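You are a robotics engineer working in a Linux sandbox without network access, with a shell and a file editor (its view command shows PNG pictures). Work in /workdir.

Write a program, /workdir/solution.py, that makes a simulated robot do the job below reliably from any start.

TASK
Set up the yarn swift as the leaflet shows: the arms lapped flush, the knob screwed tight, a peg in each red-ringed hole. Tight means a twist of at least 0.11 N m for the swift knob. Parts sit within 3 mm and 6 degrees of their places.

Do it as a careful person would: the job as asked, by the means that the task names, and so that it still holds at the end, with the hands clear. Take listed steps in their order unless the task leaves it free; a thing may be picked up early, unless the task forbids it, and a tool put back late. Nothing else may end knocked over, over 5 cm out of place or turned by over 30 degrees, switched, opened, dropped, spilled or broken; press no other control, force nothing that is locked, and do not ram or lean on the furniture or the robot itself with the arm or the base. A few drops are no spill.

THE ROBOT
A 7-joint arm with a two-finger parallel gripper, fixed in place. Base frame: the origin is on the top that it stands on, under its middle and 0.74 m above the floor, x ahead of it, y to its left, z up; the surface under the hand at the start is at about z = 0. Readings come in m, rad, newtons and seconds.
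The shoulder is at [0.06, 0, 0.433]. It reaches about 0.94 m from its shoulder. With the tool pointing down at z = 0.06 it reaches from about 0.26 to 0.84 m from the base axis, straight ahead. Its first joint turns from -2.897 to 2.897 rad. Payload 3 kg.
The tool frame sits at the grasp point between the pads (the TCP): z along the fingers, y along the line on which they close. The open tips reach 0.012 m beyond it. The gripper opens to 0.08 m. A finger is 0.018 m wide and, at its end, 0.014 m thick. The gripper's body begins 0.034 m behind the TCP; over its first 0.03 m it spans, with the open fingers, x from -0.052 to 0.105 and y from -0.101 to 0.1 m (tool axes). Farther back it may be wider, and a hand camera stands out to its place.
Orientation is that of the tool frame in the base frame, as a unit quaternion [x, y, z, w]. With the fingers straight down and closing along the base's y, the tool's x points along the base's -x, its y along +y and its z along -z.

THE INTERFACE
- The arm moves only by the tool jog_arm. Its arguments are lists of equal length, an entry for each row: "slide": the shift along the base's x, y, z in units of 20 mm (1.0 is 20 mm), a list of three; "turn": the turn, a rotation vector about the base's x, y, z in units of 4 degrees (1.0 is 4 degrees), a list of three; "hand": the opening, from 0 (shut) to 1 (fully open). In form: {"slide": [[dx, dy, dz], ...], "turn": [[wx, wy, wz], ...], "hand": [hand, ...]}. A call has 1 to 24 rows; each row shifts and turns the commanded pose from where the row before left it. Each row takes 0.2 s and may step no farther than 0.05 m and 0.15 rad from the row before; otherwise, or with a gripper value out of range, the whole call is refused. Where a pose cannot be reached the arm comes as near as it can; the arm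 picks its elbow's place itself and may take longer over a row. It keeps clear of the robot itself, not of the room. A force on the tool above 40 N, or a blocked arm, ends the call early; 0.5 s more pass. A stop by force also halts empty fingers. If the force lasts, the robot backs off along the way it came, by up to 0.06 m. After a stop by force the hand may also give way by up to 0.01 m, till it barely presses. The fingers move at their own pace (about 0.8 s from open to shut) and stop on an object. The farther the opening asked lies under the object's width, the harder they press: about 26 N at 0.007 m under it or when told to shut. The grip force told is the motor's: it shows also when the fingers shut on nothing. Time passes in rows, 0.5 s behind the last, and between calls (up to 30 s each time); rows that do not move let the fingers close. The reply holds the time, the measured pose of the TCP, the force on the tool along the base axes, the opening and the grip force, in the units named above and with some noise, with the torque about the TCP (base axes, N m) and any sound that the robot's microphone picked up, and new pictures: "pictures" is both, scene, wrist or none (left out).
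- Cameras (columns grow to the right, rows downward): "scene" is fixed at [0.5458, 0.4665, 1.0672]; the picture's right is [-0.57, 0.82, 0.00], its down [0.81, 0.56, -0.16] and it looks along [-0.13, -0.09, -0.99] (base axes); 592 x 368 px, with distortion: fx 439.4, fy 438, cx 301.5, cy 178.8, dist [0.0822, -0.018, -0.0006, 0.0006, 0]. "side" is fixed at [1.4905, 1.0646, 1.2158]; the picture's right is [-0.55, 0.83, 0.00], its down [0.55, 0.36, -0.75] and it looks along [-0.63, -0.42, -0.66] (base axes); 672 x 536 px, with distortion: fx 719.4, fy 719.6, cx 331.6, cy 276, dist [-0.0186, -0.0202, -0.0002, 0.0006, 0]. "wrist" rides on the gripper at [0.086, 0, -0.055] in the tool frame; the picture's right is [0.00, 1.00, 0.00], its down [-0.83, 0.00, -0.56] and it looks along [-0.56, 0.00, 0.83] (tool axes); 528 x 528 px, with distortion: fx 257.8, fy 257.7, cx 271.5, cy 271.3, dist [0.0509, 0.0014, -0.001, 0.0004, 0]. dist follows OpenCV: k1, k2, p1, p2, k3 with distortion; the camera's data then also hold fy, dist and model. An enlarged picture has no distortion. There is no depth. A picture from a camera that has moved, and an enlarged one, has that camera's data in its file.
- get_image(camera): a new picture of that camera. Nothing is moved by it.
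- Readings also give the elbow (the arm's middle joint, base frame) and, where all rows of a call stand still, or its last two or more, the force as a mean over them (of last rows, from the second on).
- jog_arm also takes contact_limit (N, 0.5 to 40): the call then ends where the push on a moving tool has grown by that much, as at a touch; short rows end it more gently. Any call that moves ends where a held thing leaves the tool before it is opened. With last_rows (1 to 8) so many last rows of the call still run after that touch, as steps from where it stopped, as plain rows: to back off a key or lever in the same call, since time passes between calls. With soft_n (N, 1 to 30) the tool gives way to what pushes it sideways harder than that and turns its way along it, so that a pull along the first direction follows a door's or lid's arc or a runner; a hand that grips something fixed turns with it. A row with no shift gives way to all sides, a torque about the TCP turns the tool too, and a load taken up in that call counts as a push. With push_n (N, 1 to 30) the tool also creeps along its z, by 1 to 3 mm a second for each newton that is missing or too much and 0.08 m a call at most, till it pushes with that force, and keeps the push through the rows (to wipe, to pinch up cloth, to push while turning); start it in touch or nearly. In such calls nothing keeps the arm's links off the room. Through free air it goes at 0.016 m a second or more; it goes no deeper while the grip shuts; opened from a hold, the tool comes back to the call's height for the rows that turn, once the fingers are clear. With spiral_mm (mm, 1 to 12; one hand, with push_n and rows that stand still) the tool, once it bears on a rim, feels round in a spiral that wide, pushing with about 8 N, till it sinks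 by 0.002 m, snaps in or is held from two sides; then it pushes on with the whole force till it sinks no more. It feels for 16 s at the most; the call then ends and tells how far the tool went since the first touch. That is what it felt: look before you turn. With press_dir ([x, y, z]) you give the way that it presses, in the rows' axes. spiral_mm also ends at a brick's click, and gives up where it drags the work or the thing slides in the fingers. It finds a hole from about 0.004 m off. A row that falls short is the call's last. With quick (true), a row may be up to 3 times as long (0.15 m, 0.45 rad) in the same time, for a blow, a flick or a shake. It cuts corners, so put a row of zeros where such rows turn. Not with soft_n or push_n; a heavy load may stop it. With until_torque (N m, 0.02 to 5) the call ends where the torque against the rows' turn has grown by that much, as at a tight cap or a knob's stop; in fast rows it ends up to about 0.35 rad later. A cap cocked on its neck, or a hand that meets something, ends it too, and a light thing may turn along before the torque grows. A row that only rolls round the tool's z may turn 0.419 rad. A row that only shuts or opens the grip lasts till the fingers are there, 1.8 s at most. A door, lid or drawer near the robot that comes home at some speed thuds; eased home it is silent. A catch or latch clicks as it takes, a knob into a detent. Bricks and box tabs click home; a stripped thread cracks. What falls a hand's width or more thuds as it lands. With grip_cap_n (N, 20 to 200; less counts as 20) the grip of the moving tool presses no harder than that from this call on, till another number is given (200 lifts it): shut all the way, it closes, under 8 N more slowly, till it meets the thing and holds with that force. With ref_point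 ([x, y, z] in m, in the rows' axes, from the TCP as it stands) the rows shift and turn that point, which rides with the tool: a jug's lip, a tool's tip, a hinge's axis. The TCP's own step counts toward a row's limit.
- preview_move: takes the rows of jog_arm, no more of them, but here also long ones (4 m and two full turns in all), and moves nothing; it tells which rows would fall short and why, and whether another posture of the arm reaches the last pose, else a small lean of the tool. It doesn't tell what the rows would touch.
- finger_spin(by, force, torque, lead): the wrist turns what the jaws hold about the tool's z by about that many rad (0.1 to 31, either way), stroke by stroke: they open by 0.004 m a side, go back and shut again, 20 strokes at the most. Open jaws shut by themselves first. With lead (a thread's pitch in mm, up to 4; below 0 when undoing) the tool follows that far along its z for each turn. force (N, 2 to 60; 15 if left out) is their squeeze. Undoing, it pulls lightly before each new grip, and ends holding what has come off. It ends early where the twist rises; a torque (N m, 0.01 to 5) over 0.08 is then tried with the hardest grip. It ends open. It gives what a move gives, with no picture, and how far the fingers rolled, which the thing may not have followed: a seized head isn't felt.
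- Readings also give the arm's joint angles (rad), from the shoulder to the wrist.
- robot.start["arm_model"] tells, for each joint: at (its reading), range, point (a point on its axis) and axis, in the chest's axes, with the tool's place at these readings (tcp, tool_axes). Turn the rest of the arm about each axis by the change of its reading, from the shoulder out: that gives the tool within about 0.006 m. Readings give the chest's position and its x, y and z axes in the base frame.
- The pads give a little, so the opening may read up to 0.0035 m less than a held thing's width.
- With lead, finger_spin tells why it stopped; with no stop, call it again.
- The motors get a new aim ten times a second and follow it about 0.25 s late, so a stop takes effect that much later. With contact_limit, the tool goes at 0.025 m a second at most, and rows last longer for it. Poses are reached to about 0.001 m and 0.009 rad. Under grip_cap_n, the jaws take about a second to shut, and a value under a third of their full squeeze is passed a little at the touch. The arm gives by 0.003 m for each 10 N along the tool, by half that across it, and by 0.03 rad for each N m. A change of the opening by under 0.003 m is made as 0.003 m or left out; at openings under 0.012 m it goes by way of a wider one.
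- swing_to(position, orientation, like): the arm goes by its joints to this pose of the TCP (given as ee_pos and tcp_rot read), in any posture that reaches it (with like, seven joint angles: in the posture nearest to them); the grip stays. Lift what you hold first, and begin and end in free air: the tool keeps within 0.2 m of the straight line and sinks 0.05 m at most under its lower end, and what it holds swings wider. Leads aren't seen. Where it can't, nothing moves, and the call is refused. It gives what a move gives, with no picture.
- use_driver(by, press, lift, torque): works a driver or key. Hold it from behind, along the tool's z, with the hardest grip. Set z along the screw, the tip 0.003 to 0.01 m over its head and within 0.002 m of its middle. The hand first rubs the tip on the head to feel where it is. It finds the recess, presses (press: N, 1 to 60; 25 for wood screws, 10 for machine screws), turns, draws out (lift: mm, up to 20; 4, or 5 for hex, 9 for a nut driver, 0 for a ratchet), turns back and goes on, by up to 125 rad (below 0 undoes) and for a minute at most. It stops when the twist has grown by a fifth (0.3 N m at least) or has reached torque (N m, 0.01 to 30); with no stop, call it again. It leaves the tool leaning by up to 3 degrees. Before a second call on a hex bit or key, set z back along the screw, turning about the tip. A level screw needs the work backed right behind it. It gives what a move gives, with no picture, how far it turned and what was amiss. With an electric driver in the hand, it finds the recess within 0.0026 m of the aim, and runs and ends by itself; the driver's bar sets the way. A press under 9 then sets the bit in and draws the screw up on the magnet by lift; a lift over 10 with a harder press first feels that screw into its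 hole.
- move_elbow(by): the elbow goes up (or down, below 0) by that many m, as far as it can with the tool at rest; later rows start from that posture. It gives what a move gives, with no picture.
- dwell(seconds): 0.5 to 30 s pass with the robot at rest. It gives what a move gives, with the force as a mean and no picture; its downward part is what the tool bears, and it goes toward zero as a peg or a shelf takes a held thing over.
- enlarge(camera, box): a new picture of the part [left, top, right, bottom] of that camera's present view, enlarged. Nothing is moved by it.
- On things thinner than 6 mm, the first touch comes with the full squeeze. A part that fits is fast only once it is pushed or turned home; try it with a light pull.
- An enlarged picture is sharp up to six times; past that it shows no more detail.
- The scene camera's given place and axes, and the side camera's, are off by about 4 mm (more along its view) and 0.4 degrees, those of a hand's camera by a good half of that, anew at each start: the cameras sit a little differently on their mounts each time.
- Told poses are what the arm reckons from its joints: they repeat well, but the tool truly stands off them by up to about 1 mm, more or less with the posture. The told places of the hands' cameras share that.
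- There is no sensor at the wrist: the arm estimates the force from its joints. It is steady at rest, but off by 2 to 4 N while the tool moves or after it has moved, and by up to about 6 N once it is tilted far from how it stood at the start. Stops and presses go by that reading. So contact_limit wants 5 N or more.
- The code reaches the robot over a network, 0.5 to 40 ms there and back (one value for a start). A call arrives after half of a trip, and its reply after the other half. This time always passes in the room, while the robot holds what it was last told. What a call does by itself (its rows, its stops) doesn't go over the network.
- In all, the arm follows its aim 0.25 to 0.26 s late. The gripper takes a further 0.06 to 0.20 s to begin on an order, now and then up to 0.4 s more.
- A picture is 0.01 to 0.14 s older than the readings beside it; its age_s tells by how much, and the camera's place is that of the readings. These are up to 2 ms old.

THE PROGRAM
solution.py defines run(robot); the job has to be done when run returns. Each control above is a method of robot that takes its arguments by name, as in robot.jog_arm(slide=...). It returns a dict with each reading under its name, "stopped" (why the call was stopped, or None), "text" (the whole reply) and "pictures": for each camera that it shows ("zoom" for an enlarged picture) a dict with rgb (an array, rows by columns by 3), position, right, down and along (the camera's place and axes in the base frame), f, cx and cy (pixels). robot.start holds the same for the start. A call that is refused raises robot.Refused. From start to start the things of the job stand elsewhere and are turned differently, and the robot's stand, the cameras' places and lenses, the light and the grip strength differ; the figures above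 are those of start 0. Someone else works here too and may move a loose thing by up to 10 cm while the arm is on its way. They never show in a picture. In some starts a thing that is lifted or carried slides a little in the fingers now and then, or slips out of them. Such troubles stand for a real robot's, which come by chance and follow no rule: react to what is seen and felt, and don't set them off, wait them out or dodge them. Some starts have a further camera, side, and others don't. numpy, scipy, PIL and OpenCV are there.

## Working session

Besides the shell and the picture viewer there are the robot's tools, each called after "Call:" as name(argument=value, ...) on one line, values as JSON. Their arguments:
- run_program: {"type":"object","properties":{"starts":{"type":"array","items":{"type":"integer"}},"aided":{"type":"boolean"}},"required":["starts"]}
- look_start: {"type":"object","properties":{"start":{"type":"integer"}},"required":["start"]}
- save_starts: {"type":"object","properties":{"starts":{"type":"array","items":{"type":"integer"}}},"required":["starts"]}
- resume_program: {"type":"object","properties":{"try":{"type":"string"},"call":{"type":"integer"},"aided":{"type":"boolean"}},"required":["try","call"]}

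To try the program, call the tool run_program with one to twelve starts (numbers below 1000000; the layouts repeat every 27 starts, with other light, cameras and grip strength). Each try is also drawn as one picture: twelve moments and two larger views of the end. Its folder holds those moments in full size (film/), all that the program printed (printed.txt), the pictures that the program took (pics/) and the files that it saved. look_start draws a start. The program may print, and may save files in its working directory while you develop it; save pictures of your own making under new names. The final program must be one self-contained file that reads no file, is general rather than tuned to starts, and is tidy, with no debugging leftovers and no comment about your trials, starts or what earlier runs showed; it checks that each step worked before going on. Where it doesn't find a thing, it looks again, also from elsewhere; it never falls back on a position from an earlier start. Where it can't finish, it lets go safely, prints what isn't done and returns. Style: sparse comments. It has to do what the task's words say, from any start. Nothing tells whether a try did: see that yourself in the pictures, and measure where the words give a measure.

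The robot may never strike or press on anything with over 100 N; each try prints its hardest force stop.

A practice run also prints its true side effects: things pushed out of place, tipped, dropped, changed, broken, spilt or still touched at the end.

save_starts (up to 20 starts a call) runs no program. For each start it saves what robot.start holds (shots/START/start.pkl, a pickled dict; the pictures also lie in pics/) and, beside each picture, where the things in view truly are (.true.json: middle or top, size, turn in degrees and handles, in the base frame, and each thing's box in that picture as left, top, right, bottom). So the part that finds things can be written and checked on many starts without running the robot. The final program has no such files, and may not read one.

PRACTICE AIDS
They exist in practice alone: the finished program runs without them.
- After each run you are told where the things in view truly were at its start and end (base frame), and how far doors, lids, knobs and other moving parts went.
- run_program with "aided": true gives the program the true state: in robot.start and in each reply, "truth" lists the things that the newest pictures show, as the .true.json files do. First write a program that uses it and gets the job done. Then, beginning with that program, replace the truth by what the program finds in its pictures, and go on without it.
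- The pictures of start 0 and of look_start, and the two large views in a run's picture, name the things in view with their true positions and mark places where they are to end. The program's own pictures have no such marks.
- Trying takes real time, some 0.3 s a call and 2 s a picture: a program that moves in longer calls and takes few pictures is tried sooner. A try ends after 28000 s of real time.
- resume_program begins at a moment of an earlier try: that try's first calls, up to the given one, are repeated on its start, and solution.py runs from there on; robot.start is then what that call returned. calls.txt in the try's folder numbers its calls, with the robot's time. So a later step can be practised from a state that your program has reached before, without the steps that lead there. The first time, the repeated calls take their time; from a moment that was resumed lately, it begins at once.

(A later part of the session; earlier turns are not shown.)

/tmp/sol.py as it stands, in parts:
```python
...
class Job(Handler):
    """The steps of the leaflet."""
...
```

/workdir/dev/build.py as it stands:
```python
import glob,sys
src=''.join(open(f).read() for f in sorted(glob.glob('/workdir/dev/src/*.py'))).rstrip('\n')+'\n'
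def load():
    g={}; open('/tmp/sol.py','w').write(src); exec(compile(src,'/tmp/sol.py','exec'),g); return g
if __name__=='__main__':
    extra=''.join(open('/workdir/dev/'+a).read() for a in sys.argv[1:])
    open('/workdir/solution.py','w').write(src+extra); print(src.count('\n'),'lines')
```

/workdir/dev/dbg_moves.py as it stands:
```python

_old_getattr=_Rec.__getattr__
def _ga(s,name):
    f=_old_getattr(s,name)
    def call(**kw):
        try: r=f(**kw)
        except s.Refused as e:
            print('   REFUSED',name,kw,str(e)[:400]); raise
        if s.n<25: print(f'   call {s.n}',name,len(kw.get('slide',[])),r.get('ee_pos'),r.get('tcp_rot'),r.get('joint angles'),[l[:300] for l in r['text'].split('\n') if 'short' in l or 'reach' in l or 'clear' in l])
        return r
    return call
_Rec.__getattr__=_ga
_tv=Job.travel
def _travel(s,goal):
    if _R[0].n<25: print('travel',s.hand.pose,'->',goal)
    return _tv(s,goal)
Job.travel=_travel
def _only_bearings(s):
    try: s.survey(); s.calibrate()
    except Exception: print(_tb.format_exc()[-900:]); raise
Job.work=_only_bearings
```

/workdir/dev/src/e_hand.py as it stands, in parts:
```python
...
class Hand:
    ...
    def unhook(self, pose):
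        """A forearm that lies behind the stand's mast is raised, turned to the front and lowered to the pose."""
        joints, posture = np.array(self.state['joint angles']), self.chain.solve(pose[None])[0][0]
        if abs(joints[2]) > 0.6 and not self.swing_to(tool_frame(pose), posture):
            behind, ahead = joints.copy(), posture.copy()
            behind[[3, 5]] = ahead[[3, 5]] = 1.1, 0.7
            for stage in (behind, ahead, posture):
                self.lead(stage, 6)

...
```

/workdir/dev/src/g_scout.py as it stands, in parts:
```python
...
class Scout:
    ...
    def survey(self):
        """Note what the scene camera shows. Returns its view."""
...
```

```bash
cd /workdir/dev; sed -i 's/ahead\[\[3, 5\]\] = 1.1, 0.7/ahead[[3, 5]] = 1.1, 2.3/' src/e_hand.py; cat > dbg_elbow.py <<'E'

Job.work=lambda s: s.survey()
Job.stand_down=lambda s:None
E
python3 build.py dbg.py dbg_moves.py dbg_elbow.py
```

```text
1907 lines
```

Call:
run_program(starts=[320], aided=true)

```text
start 320: the program ran to its end; ended at 29 s after 27 calls; force stops 0; side effects: none; picture: runs/100_start320/film.png
truly, at the start (base frame, m): swift foot middle [0.234, 0.457, 0.041], turned 90.0 degrees; thrust ring middle [0.382, 0.328, 0.005], turned -92.0 degrees; swift arm middle [0.3, 0.184, 0.009], turned -162.0 degrees; swift arm middle [0.334, -0.02, 0.009], turned 174.0 degrees; yarn peg middle [0.3, 0.593, 0.057], turned 90.0 degrees; yarn peg middle [0.3, 0.638, 0.057], turned 90.0 degrees; yarn peg middle [0.3, 0.683, 0.057], turned 90.0 degrees; yarn peg middle [0.3, 0.728, 0.057], turned 90.0 degrees; swift knob middle [0.488, 0.718, 0.014], turned -78.0 degrees; leaflet middle [-0.033, 0.434, 0.133], turned 91.0 degrees; potted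 geranium middle [-0.35, 0.51, 0.11], turned 0.0 degrees
truly, at the end (base frame, m): swift foot middle [0.234, 0.457, 0.041], turned 90.0 degrees; thrust ring middle [0.382, 0.328, 0.005], turned -92.0 degrees; swift arm middle [0.3, 0.184, 0.009], turned -162.0 degrees; swift arm middle [0.334, -0.02, 0.009], turned 174.0 degrees; yarn peg middle [0.3, 0.593, 0.057], turned 90.0 degrees; yarn peg middle [0.3, 0.638, 0.057], turned 90.0 degrees; yarn peg middle [0.3, 0.683, 0.057], turned 90.0 degrees; yarn peg middle [0.3, 0.728, 0.057], turned 90.0 degrees; swift knob middle [0.488, 0.718, 0.014], turned -78.0 degrees
```

```bash
cd /workdir/dev; python3 build.py; cd ../runs; d=$(ls -d *_start320 | tail -1); echo $d; cat $d/log.txt | cut -c1-200 | head -30; diff ../dev/final_v9.py ../solution.py
```

```text
1907 lines
100_start320
 > survey[] #0 t0
   call 1 jog_arm 6 [-0.0827, 0.3253, 0.4205] [0.0, 1.0, 0.0, 0.0] [0.902, -1.025, 0.92, 2.609, 0.764, 1.386, 1.326] []
   REFUSED swing_to {'position': [0.46, 0.0, 0.42], 'like': [-0.00031363258777101507, -0.439611510776369, -2.939729058624458e-06, 2.5510806260385595, 0.00013984346293067175, 1.0301189161950053, -0.000
   REFUSED swing_to {'position': [-0.16745365896314288, 0.3305771967644141, 0.49519765383543374], 'like': [0.902, -1.025, 0.92, 2.3575, 0.764, 1.538333333333333, 1.326], 'orientation': [-0.08608287731
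   REFUSED swing_to {'position': [-0.24656369514399265, 0.30853210829188843, 0.5664113693844066], 'like': [0.902, -1.025, 0.92, 2.106, 0.764, 1.6906666666666665, 1.326], 'orientation': [-0.17189021290
   call 2 swing_to 0 [-0.3148, 0.2626, 0.6302] [-0.255, 0.966, 0.045, 0.023] [0.948, -0.977, 0.927, 1.861, 0.721, 1.806, 1.358] []
   call 3 swing_to 0 [-0.3684, 0.1971, 0.681] [-0.331, 0.94, 0.057, 0.055] [1.272, -0.644, 1.0, 1.653, 0.4, 1.77, 1.613] []
   call 4 swing_to 0 [-0.4068, 0.1187, 0.7184] [-0.397, 0.909, 0.073, 0.1] [1.237, -0.627, 1.143, 1.403, 0.349, 1.929, 1.634] []
   call 5 swing_to 0 [-0.4248, 0.0343, 0.7404] [-0.455, 0.873, 0.088, 0.153] [1.031, -0.876, 1.086, 1.131, 0.569, 2.197, 1.447] []
   call 6 swing_to 0 [-0.3261, 0.1629, 0.815] [-0.394, 0.902, 0.094, 0.151] [0.927, -0.74, 0.956, 1.131, 0.396, 2.189, 1.267] []
   REFUSED swing_to {'position': [-0.18472572440888724, 0.24415370551795812, 0.8723457541049688], 'like': [0.6872287891374096, -0.7305371702587897, 0.7239990200903139, 1.1206666666666667, 0.3793799478
   REFUSED swing_to {'position': [-0.027654169584514776, 0.2638751953393891, 0.9106376518106117], 'like': [0.5153431837061144, -0.6578057553881845, 0.5429985301354707, 1.1155, 0.28456992173146534, 2.2
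   REFUSED swing_to {'position': [0.11987447423907044, 0.22181969303170063, 0.9298965490024562], 'like': [0.34345757827481926, -0.5850743405175793, 0.36199804018062764, 1.1103333333333334, 0.189759895
   call 7 swing_to 0 [0.2329, 0.1275, 0.9322] [-0.084, 0.988, 0.024, 0.125] [0.183, -0.51, 0.18, 1.101, 0.089, 2.286, 0.25] []
   call 8 swing_to 0 [0.2952, -0.0003, 0.9194] [-0.001, 0.996, -0.001, 0.09] [0.0, -0.442, 0.0, 1.105, -0.002, 2.297, -0.002] []
   call 9 swing_to 0 [0.3684, -0.0004, 0.8645] [-0.001, 0.997, -0.001, 0.073] [0.0, -0.44, 0.0, 1.344, -0.002, 2.091, -0.003] []
   call 10 swing_to 0 [0.4285, -0.0003, 0.7924] [-0.001, 0.998, -0.001, 0.059] [0.0, -0.438, 0.0, 1.585, -0.002, 1.876, -0.003] []
   call 11 swing_to 0 [0.4688, 0.0, 0.707] [-0.001, 0.999, -0.001, 0.045] [0.0, -0.44, 0.0, 1.826, -0.002, 1.665, -0.002] []
   call 12 swing_to 0 [0.4882, 0.0003, 0.6129] [-0.001, 1.0, 0.001, 0.031] [0.002, -0.443, 0.0, 2.072, 0.002, 1.45, -0.002] []
   call 13 swing_to 0 [0.4862, 0.0001, 0.5152] [-0.001, 1.0, 0.002, 0.014] [0.002, -0.436, -0.002, 2.307, 0.002, 1.244, -0.003] []
   call 14 swing_to 0 [0.4604, -0.0006, 0.42] [-0.001, 1.0, -0.002, 0.002] [0.0, -0.44, 0.0, 2.552, -0.003, 1.026, 0.0] []
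   call 15 get_image 0 None None None []
travel [ 0.4604 -0.0006  0.42    0.002  -0.004 ] -> [ 0.411  -0.1918  0.42   -0.5     0.    ]
   call 16 jog_arm 3 [0.4601, 0.0006, 0.4203] [-0.001, 1.0, 0.003, 0.0] [0.002, -0.44, -0.003, 2.55, 0.005, 1.03, -0.005] []
   call 17 swing_to 0 [0.4354, -0.0963, 0.42] [0.123, 0.992, 0.001, 0.003] [-0.239, -0.483, -0.012, 2.588, -0.002, 1.031, -0.003] []
   call 18 swing_to 0 [0.4113, -0.1924, 0.4199] [0.245, 0.969, 0.003, 0.0] [-0.497, -0.436, -0.005, 2.548, 0.003, 1.031, -0.007] []
   call 19 jog_arm 3 [0.4111, -0.1911, 0.4198] [0.25, 0.968, -0.002, 0.001] [-0.499, -0.442, 0.0, 2.555, -0.003, 1.025, 0.009] []
   call 20 jog_arm 3 [0.4102, -0.1914, 0.4199] [0.25, 0.968, -0.002, 0.001] [-0.499, -0.443, 0.0, 2.557, -0.003, 1.026, 0.007] []
   call 21 get_image 0 None None None []
survey[] #21 ->  
657a658,663
>     def lead(self, posture, swings):
>         """Go to a posture in short swings, passing over those that are refused."""
>         way = np.linspace(self.state['joint angles'], posture, swings + 1)[1:]
>         for joints, point, axes in zip(way, *self.chain.forward(way)[2:]):
>             self.swing_to(Frame(point, axes), joints)
> 
659c665
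<         """Near the base the wrist can fold over the wrong way; lead it back in short swings, rising."""
---
>         """Near the base the wrist can fold over the wrong way; lead it back, rising."""
662,664c668,677
<             way = np.linspace(joints, self.chain.solve(within_reach(raised(self.pose, 0.3))[None])[0][0], 12)[1:]
<             for joints, point, axes in zip(way, *self.chain.forward(way)[2:]):
<                 self.swing_to(Frame(point, axes), joints)
---
>             self.lead(self.chain.solve(within_reach(raised(self.pose, 0.3))[None])[0][0], 11)
> 
>     def unhook(self, pose):
>         """A forearm that lies behind the stand's mast is raised, turned to the front and lowered to the pose."""
>         joints, posture = np.array(self.state['joint angles']), self.chain.solve(pose[None])[0][0]
>         if abs(joints[2]) > 0.6 and not self.swing_to(tool_frame(pose), posture):
>             behind, ahead = joints.copy(), posture.copy()
>             behind[[3, 5]] = ahead[[3, 5]] = 1.1, 2.3
>             for stage in (behind, ahead, posture):
>                 self.lead(stage, 6)
1052a1066
>         self.hand.unhook(PARKS[len(PARKS) // 2])
```

```bash
cd /workdir/dev; sed -i 's/ahead\[\[3, 5\]\] = 1.1, 2.3/ahead[[3, 5]] = 1.0, 1.4/' src/e_hand.py; python3 build.py; cp ../solution.py final_v10.py; rm -rf src_v10; cp -r src src_v10; cd ..; python3 -c "import ast;ast.parse(open('solution.py').read())"; grep -n "1.0, 1.4" solution.py; grep -c "dev harness\|open(" solution.py
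```

```text
1907 lines
675:            behind[[3, 5]] = ahead[[3, 5]] = 1.0, 1.4
0
```

Call:
run_program(starts=[320,330,331,332,333,334,335,336,337,338,339])

```text
start 320: the program ran to its end; ended at 686 s after 373 calls; force stops 0; side effects: none; picture: runs/101_start320/film.png
truly, at the start (base frame, m): swift foot middle [0.234, 0.457, 0.041], turned 90.0 degrees; thrust ring middle [0.382, 0.328, 0.005], turned -92.0 degrees; swift arm middle [0.3, 0.184, 0.009], turned -162.0 degrees; swift arm middle [0.334, -0.02, 0.009], turned 174.0 degrees; yarn peg middle [0.3, 0.593, 0.057], turned 90.0 degrees; yarn peg middle [0.3, 0.638, 0.057], turned 90.0 degrees; yarn peg middle [0.3, 0.683, 0.057], turned 90.0 degrees; yarn peg middle [0.3, 0.728, 0.057], turned 90.0 degrees; swift knob middle [0.488, 0.718, 0.014], turned -78.0 degrees; leaflet middle [-0.033, 0.434, 0.133], turned 91.0 degrees; potted geranium middle [-0.35, 0.51, 0.11], turned 0.0 degrees
truly, at the end (base frame, m): swift foot middle [0.234, 0.457, 0.041], turned 90.0 degrees; thrust ring middle [0.233, 0.457, 0.045], turned -103.0 degrees; swift arm middle [0.234, 0.457, 0.058], turned -143.0 degrees; swift arm middle [0.234, 0.457, 0.058], turned -53.0 degrees; yarn peg middle [0.149, 0.569, 0.1], turned 115.0 degrees; yarn peg middle [0.318, 0.345, 0.1], turned 142.0 degrees; yarn peg middle [0.346, 0.541, 0.1], turned 36.0 degrees; yarn peg middle [0.122, 0.373, 0.1], turned 37.0 degrees; swift knob middle [0.234, 0.457, 0.082], turned -105.0 degrees; leaflet middle [-0.033, 0.434, 0.133], turned 91.0 degrees

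start 330: the program ran to its end; ended at 698 s after 363 calls; force stops 0; side effects: none; picture: runs/101_start330/film.png
truly, at the start (base frame, m): swift foot middle [0.564, 0.127, 0.041], turned -172.0 degrees; thrust ring middle [0.735, 0.036, 0.005], turned -151.0 degrees; swift arm middle [0.657, -0.177, 0.009], turned 80.0 degrees; swift arm middle [0.742, -0.364, 0.009], turned -146.0 degrees; yarn peg middle [0.43, 0.065, 0.057], turned 135.0 degrees; yarn peg middle [0.398, 0.097, 0.057], turned 135.0 degrees; yarn peg middle [0.366, 0.129, 0.057], turned 135.0 degrees; yarn peg middle [0.334, 0.161, 0.057], turned 135.0 degrees; swift knob middle [0.504, -0.079, 0.014], turned 176.0 degrees; lantern cane middle [0.308, 0.407, 0.047], turned 135.0 degrees; lantern cane middle [0.281, 0.38, 0.047], turned 135.0 degrees; lantern cane middle [0.254, 0.353, 0.047], turned 135.0 degrees; lantern cane middle [0.227, 0.326, 0.047], turned 135.0 degrees; lantern cane middle [0.2, 0.299, 0.047], turned 135.0 degrees; lantern cane middle [0.173, 0.272, 0.047], turned 135.0 degrees
truly, at the end (base frame, m): swift foot middle [0.563, 0.127, 0.041], turned -172.0 degrees; thrust ring middle [0.564, 0.127, 0.045], turned -162.0 degrees; swift arm middle [0.563, 0.127, 0.058], turned 52.0 degrees; swift arm middle [0.563, 0.127, 0.058], turned -38.0 degrees; yarn peg middle [0.475, 0.018, 0.1], turned 45.0 degrees; yarn peg middle [0.65, 0.237, 0.1], turned -133.0 degrees; yarn peg middle [0.673, 0.041, 0.1], turned 136.0 degrees; yarn peg middle [0.453, 0.214, 0.1], turned 137.0 degrees; swift knob middle [0.563, 0.127, 0.082], turned 39.0 degrees; lantern cane middle [0.281, 0.38, 0.047], turned 135.0 degrees; lantern cane middle [0.308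, 0.407, 0.047], turned 135.0 degrees; lantern cane middle [0.254, 0.353, 0.047], turned 135.0 degrees; lantern cane middle [0.227, 0.326, 0.047], turned 135.0 degrees; lantern cane middle [0.2, 0.299, 0.047], turned 135.0 degrees; lantern cane middle [0.173, 0.272, 0.047], turned 135.0 degrees

start 331: the program ran to its end; ended at 751 s after 402 calls; force stops 0; side effects: none; picture: runs/101_start331/film.png
truly, at the start (base frame, m): swift foot middle [0.549, 0.216, 0.041], turned -46.0 degrees; thrust ring middle [0.034, 0.403, 0.005], turned -154.0 degrees; swift arm middle [0.525, 0.443, 0.009], turned -166.0 degrees; swift arm middle [0.819, 0.275, 0.009], turned -97.0 degrees; yarn peg middle [0.207, 0.3, 0.057], turned -180.0 degrees; yarn peg middle [0.162, 0.3, 0.057], turned -180.0 degrees; yarn peg middle [0.117, 0.3, 0.057], turned -180.0 degrees; yarn peg middle [0.072, 0.3, 0.057], turned -180.0 degrees; swift knob middle [0.368, 0.282, 0.014], turned -160.0 degrees; leaflet middle [0.432, -0.051, 0.133], turned 178.0 degrees
truly, at the end (base frame, m): swift foot middle [0.548, 0.216, 0.041], turned -48.0 degrees; thrust ring middle [0.549, 0.216, 0.045], turned 140.0 degrees; swift arm middle [0.548, 0.215, 0.058], turned -144.0 degrees; swift arm middle [0.548, 0.216, 0.058], turned -54.0 degrees; yarn peg middle [0.435, 0.132, 0.1], turned 37.0 degrees; yarn peg middle [0.661, 0.298, 0.1], turned -173.0 degrees; yarn peg middle [0.631, 0.102, 0.1], turned -95.0 degrees; yarn peg middle [0.466, 0.329, 0.1], turned -163.0 degrees; swift knob middle [0.548, 0.216, 0.082], turned -149.0 degrees
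Trying again: a part slipped out of the fingers

start 332: the program ran to its end; ended at 1148 s after 542 calls; force stops 0; side effects: none; picture: runs/101_start332/film.png
truly, at the start (base frame, m): swift foot middle [0.414, -0.325, 0.041], turned 50.0 degrees; thrust ring middle [0.222, -0.241, 0.005], turned 48.0 degrees; swift arm middle [0.331, -0.572, 0.009], turned 17.0 degrees; swift arm middle [0.317, -0.696, 0.009], turned 175.0 degrees; yarn peg middle [0.3, -0.107, 0.057], turned 90.0 degrees; yarn peg middle [0.3, -0.062, 0.057], turned 90.0 degrees; yarn peg middle [0.3, -0.017, 0.057], turned 90.0 degrees; yarn peg middle [0.3, 0.028, 0.057], turned 90.0 degrees; swift knob middle [0.252, 0.082, 0.014], turned -42.0 degrees; lantern cane middle [0.455, 0.22, 0.047], turned 90.0 degrees; lantern cane middle [0.417, 0.22, 0.047], turned 90.0 degrees; lantern cane middle [0.379, 0.22, 0.047], turned 90.0 degrees; lantern cane middle [0.341, 0.22, 0.047], turned 90.0 degrees; lantern cane middle [0.303, 0.22, 0.047], turned 90.0 degrees; lantern cane middle [0.265, 0.22, 0.047], turned 90.0 degrees
truly, at the end (base frame, m): swift foot middle [0.414, -0.325, 0.041], turned 50.0 degrees; thrust ring middle [0.415, -0.326, 0.045], turned 36.0 degrees; swift arm middle [0.414, -0.326, 0.058], turned 173.0 degrees; swift arm middle [0.414, -0.326, 0.058], turned -97.0 degrees; yarn peg middle [0.3, -0.107, 0.057], turned 90.0 degrees; yarn peg middle [0.3, -0.062, 0.057], turned 90.0 degrees; yarn peg middle [0.3, -0.017, 0.057], turned 90.0 degrees; yarn peg middle [0.3, 0.028, 0.057], turned 90.0 degrees; swift knob middle [0.23, 0.079, 0.016], turned -11.0 degrees; lantern cane middle [0.341, 0.22, 0.047], turned 90.0 degrees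; lantern cane middle [0.379, 0.22, 0.047], turned 90.0 degrees; lantern cane middle [0.303, 0.22, 0.047], turned 90.0 degrees; lantern cane middle [0.417, 0.22, 0.047], turned 90.0 degrees; lantern cane middle [0.265, 0.22, 0.047], turned 90.0 degrees; lantern cane middle [0.455, 0.22, 0.047], turned 90.0 degrees; knurled nut middle [0.28, 0.31, 0.009], turned 90.0 degrees
Trying again: a part slipped out of the fingers
Not done: the knob could not be grasped. Not fitted: knob, peg 1, peg 2, peg 3, peg 4.

start 333: the program ran to its end; ended at 1063 s after 563 calls; force stops 0; side effects: none; picture: runs/101_start333/film.png
truly, at the start (base frame, m): 
truly, at the end (base frame, m): swift foot middle [0.484, -0.074, 0.041], turned 93.0 degrees; thrust ring middle [0.484, -0.075, 0.045], turned 75.0 degrees; swift arm middle [0.484, -0.075, 0.058], turned 14.0 degrees; swift arm middle [0.484, -0.075, 0.058], turned -75.0 degrees; yarn peg middle [0.348, -0.11, 0.1], turned -179.0 degrees; yarn peg middle [0.619, -0.04, 0.1], turned -171.0 degrees; yarn peg middle [0.449, 0.061, 0.1], turned -40.0 degrees; yarn peg middle [0.519, -0.21, 0.1], turned -142.0 degrees; swift knob middle [0.484, -0.074, 0.082], turned 166.0 degrees
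Trying again: a part slipped out of the fingers
Trying again: a part slipped out of the fingers
Trying again: a part slipped out of the fingers

start 334: the program ran to its end; ended at 726 s after 382 calls; force stops 0; side effects: none; picture: runs/101_start334/film.png
truly, at the start (base frame, m): 
truly, at the end (base frame, m): swift foot middle [0.384, 0.291, 0.041], turned 175.0 degrees; thrust ring middle [0.384, 0.291, 0.045], turned 50.0 degrees; swift arm middle [0.384, 0.29, 0.058], turned 143.0 degrees; swift arm middle [0.384, 0.291, 0.058], turned -127.0 degrees; yarn peg middle [0.497, 0.206, 0.1], turned 143.0 degrees; yarn peg middle [0.272, 0.374, 0.1], turned 143.0 degrees; yarn peg middle [0.468, 0.403, 0.1], turned 53.0 degrees; yarn peg middle [0.301, 0.178, 0.1], turned 95.0 degrees; swift knob middle [0.384, 0.291, 0.082], turned 160.0 degrees; leaflet middle [0.116, 0.393, 0.133], turned 100.0 degrees

start 335: the program ran to its end; ended at 682 s after 363 calls; force stops 0; side effects: none; picture: runs/101_start335/film.png
truly, at the start (base frame, m): swift foot middle [0.364, -0.175, 0.041], turned 112.0 degrees; thrust ring middle [0.67, 0.014, 0.005], turned 3.0 degrees; swift arm middle [0.144, -0.276, 0.009], turned -39.0 degrees; swift arm middle [0.255, -0.274, 0.009], turned 133.0 degrees; yarn peg middle [0.631, 0.136, 0.057], turned 45.0 degrees; yarn peg middle [0.663, 0.168, 0.057], turned 45.0 degrees; yarn peg middle [0.695, 0.2, 0.057], turned 45.0 degrees; yarn peg middle [0.727, 0.232, 0.057], turned 45.0 degrees; swift knob middle [0.816, 0.115, 0.014], turned 17.0 degrees; leaflet middle [0.333, 0.276, 0.133], turned 54.0 degrees; potted geranium middle [0.113, 0.537, 0.11],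 turned -45.0 degrees
truly, at the end (base frame, m): swift foot middle [0.364, -0.176, 0.041], turned 112.0 degrees; thrust ring middle [0.363, -0.175, 0.045], turned 13.0 degrees; swift arm middle [0.363, -0.176, 0.058], turned -45.0 degrees; swift arm middle [0.363, -0.175, 0.058], turned -135.0 degrees; yarn peg middle [0.462, -0.274, 0.1], turned -38.0 degrees; yarn peg middle [0.264, -0.077, 0.1], turned 160.0 degrees; yarn peg middle [0.463, -0.076, 0.1], turned 39.0 degrees; yarn peg middle [0.264, -0.275, 0.1], turned 29.0 degrees; swift knob middle [0.364, -0.176, 0.082], turned 12.0 degrees

start 336: the program ran to its end; ended at 749 s after 388 calls; force stops 0; side effects: none; picture: runs/101_start336/film.png
truly, at the start (base frame, m): swift foot middle [0.597, -0.101, 0.041], turned 39.0 degrees; thrust ring middle [0.472, 0.121, 0.005], turned 31.0 degrees; swift arm middle [0.387, -0.144, 0.009], turned 112.0 degrees; swift arm middle [0.227, -0.277, 0.009], turned 149.0 degrees; yarn peg middle [0.631, 0.136, 0.057], turned 45.0 degrees; yarn peg middle [0.663, 0.168, 0.057], turned 45.0 degrees; yarn peg middle [0.695, 0.2, 0.057], turned 45.0 degrees; yarn peg middle [0.726, 0.232, 0.057], turned 45.0 degrees; swift knob middle [0.776, 0.096, 0.014], turned -151.0 degrees
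truly, at the end (base frame, m): swift foot middle [0.597, -0.101, 0.041], turned 38.0 degrees; thrust ring middle [0.596, -0.101, 0.045], turned 19.0 degrees; swift arm middle [0.596, -0.102, 0.058], turned 111.0 degrees; swift arm middle [0.597, -0.101, 0.058], turned -159.0 degrees; yarn peg middle [0.647, -0.232, 0.1], turned 117.0 degrees; yarn peg middle [0.546, 0.029, 0.1], turned 106.0 degrees; yarn peg middle [0.727, -0.051, 0.1], turned 16.0 degrees; yarn peg middle [0.466, -0.151, 0.1], turned 46.0 degrees; swift knob middle [0.597, -0.101, 0.082], turned -158.0 degrees
Trying again: a part slipped out of the fingers

start 337: the program ran to its end; ended at 827 s after 421 calls; force stops 0; side effects: none; picture: runs/101_start337/film.png
truly, at the start (base frame, m): swift foot middle [0.439, -0.394, 0.041], turned 131.0 degrees; thrust ring middle [0.282, -0.1, 0.005], turned -110.0 degrees; swift arm middle [0.38, -0.657, 0.009], turned -16.0 degrees; swift arm middle [0.273, -0.797, 0.009], turned -176.0 degrees; yarn peg middle [0.35, -0.257, 0.057], turned 90.0 degrees; yarn peg middle [0.35, -0.212, 0.057], turned 90.0 degrees; yarn peg middle [0.35, -0.167, 0.057], turned 90.0 degrees; yarn peg middle [0.35, -0.122, 0.057], turned 90.0 degrees; swift knob middle [0.469, -0.091, 0.014], turned -160.0 degrees; lantern cane middle [0.505, 0.07, 0.047], turned 90.0 degrees; lantern cane middle [0.353, 0.07, 0.047], turned 90.0 degrees; lantern cane middle [0.315, 0.07, 0.047], turned 90.0 degrees
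truly, at the end (base frame, m): swift foot middle [0.36, -0.399, 0.041], turned 122.0 degrees; thrust ring middle [0.36, -0.399, 0.045], turned -118.0 degrees; swift arm middle [0.36, -0.399, 0.058], turned 44.0 degrees; swift arm middle [0.36, -0.399, 0.058], turned 134.0 degrees; yarn peg middle [0.259, -0.496, 0.1], turned -136.0 degrees; yarn peg middle [0.46, -0.301, 0.1], turned 43.0 degrees; yarn peg middle [0.457, -0.499, 0.1], turned 134.0 degrees; yarn peg middle [0.263, -0.298, 0.1], turned 101.0 degrees; swift knob middle [0.36, -0.399, 0.082], turned -175.0 degrees; leaflet middle [0.054, -0.455, 0.133], turned 90.0 degrees

start 338: the program ran to its end; ended at 670 s after 352 calls; force stops 0; side effects: none; picture: runs/101_start338/film.png
truly, at the start (base frame, m): swift foot middle [0.268, 0.365, 0.041], turned -158.0 degrees; thrust ring middle [0.409, 0.386, 0.005], turned 68.0 degrees; swift arm middle [0.297, 0.171, 0.009], turned -171.0 degrees; swift arm middle [0.317, 0.042, 0.009], turned -174.0 degrees; yarn peg middle [0.3, 0.593, 0.057], turned 90.0 degrees; yarn peg middle [0.3, 0.638, 0.057], turned 90.0 degrees; yarn peg middle [0.3, 0.683, 0.057], turned 90.0 degrees; yarn peg middle [0.3, 0.728, 0.057], turned 90.0 degrees; swift knob middle [0.411, 0.654, 0.014], turned -90.0 degrees; leaflet middle [0.033, 0.456, 0.133], turned 89.0 degrees; potted geranium middle [-0.35, 0.51, 0.11], turned 0.0 degrees
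truly, at the end (base frame, m): swift foot middle [0.269, 0.364, 0.041], turned -159.0 degrees; thrust ring middle [0.269, 0.364, 0.045], turned 58.0 degrees; swift arm middle [0.269, 0.364, 0.058], turned -143.0 degrees; swift arm middle [0.269, 0.364, 0.058], turned -53.0 degrees; yarn peg middle [0.157, 0.28, 0.1], turned -142.0 degrees; yarn peg middle [0.381, 0.448, 0.1], turned 38.0 degrees; yarn peg middle [0.353, 0.252, 0.1], turned 127.0 degrees; yarn peg middle [0.185, 0.476, 0.1], turned 86.0 degrees; swift knob middle [0.269, 0.364, 0.082], turned -81.0 degrees; leaflet middle [0.033, 0.456, 0.133], turned 89.0 degrees

start 339: the program ran to its end; ended at 732 s after 371 calls; force stops 0; side effects: none; picture: runs/101_start339/film.png
truly, at the start (base frame, m): swift foot middle [0.392, 0.361, 0.041], turned -127.0 degrees; thrust ring middle [0.242, 0.419, 0.005], turned 38.0 degrees; swift arm middle [0.644, 0.345, 0.009], turned 109.0 degrees; swift arm middle [0.803, 0.275, 0.009], turned -77.0 degrees; yarn peg middle [0.207, 0.3, 0.057], turned 180.0 degrees; yarn peg middle [0.162, 0.3, 0.057], turned 180.0 degrees; yarn peg middle [0.117, 0.3, 0.057], turned 180.0 degrees; yarn peg middle [0.072, 0.3, 0.057], turned 180.0 degrees; swift knob middle [0.112, 0.382, 0.014], turned -92.0 degrees; lantern cane middle [-0.12, 0.455, 0.047], turned 180.0 degrees; lantern cane middle [-0.12, 0.417, 0.047], turned 180.0 degrees; lantern cane middle [-0.12, 0.379, 0.047], turned 180.0 degrees; lantern cane middle [-0.12, 0.341, 0.047], turned 180.0 degrees; lantern cane middle [-0.12, 0.303, 0.047], turned 180.0 degrees; lantern cane middle [-0.12, 0.265, 0.047], turned 180.0 degrees
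truly, at the end (base frame, m): swift foot middle [0.392, 0.361, 0.041], turned -127.0 degrees; thrust ring middle [0.393, 0.36, 0.045], turned 48.0 degrees; swift arm middle [0.393, 0.361, 0.058], turned 52.0 degrees; swift arm middle [0.393, 0.361, 0.058], turned -38.0 degrees; yarn peg middle [0.306, 0.251, 0.1], turned -127.0 degrees; yarn peg middle [0.48, 0.471, 0.1], turned -158.0 degrees; yarn peg middle [0.502, 0.273, 0.1], turned 99.0 degrees; yarn peg middle [0.283, 0.447, 0.1], turned -146.0 degrees; swift knob middle [0.392, 0.361, 0.082], turned -126.0 degrees
```

```bash
cd /workdir; cmp solution.py dev/final_v10.py && cmp solution.py runs/101_start339/solution.py && echo "solution.py = tested version"; for d in runs/101_start*; do echo "$d: $(tr '\n' '|' < $d/printed.txt)"; done; ls runs/101_start332/pics | tail -12
```

```text
solution.py = tested version
runs/101_start320: 
runs/101_start330: 
runs/101_start331: Trying again: a part slipped out of the fingers|
runs/101_start332: Trying again: a part slipped out of the fingers|Not done: the knob could not be grasped. Not fitted: knob, peg 1, peg 2, peg 3, peg 4.|
runs/101_start333: Trying again: a part slipped out of the fingers|Trying again: a part slipped out of the fingers|Trying again: a part slipped out of the fingers|
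runs/101_start334: 
runs/101_start335: 
runs/101_start336: Trying again: a part slipped out of the fingers|
runs/101_start337: 
runs/101_start338: 
runs/101_start339: 
557_zoom.json
557_zoom.png
560_zoom.json
560_zoom.png
578_zoom.json
578_zoom.png
582_wrist.json
582_wrist.png
585_zoom.json
585_zoom.png
593_zoom.json
593_zoom.png
```

View /workdir/runs/101_start332/film.png

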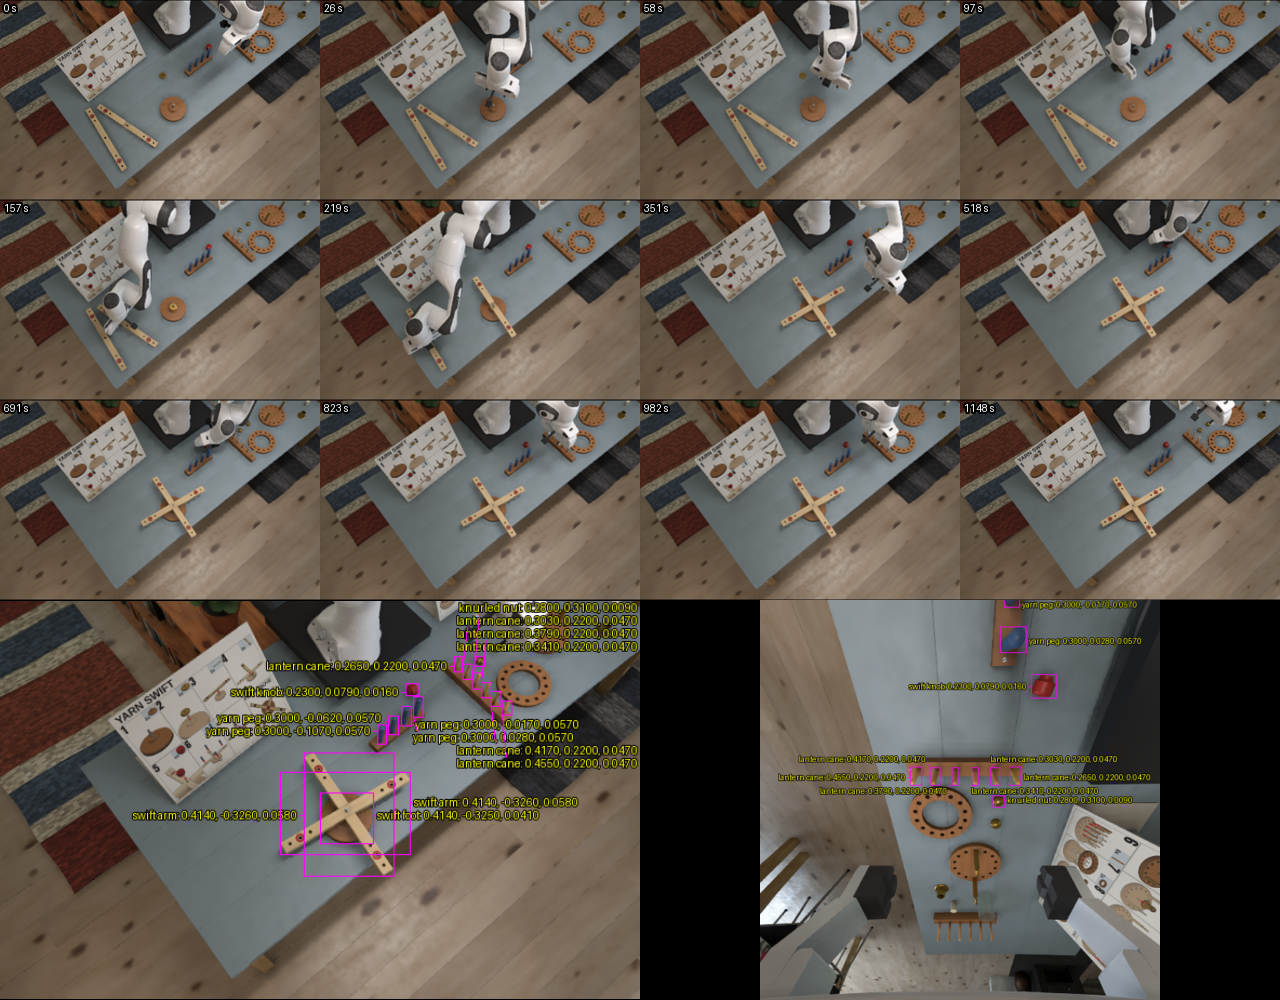

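View /workdir/runs/101_start337/film.png

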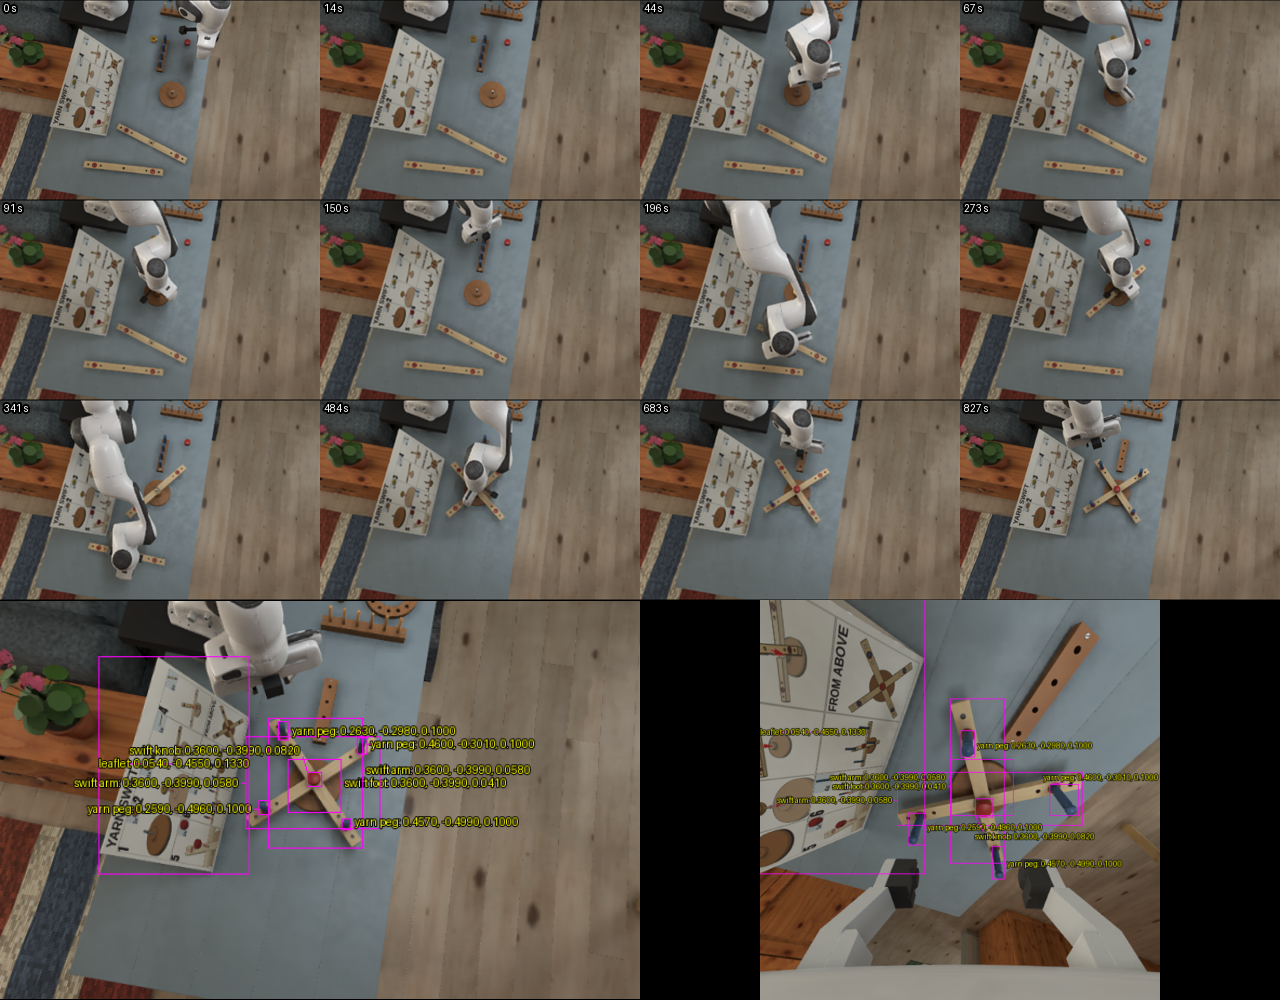

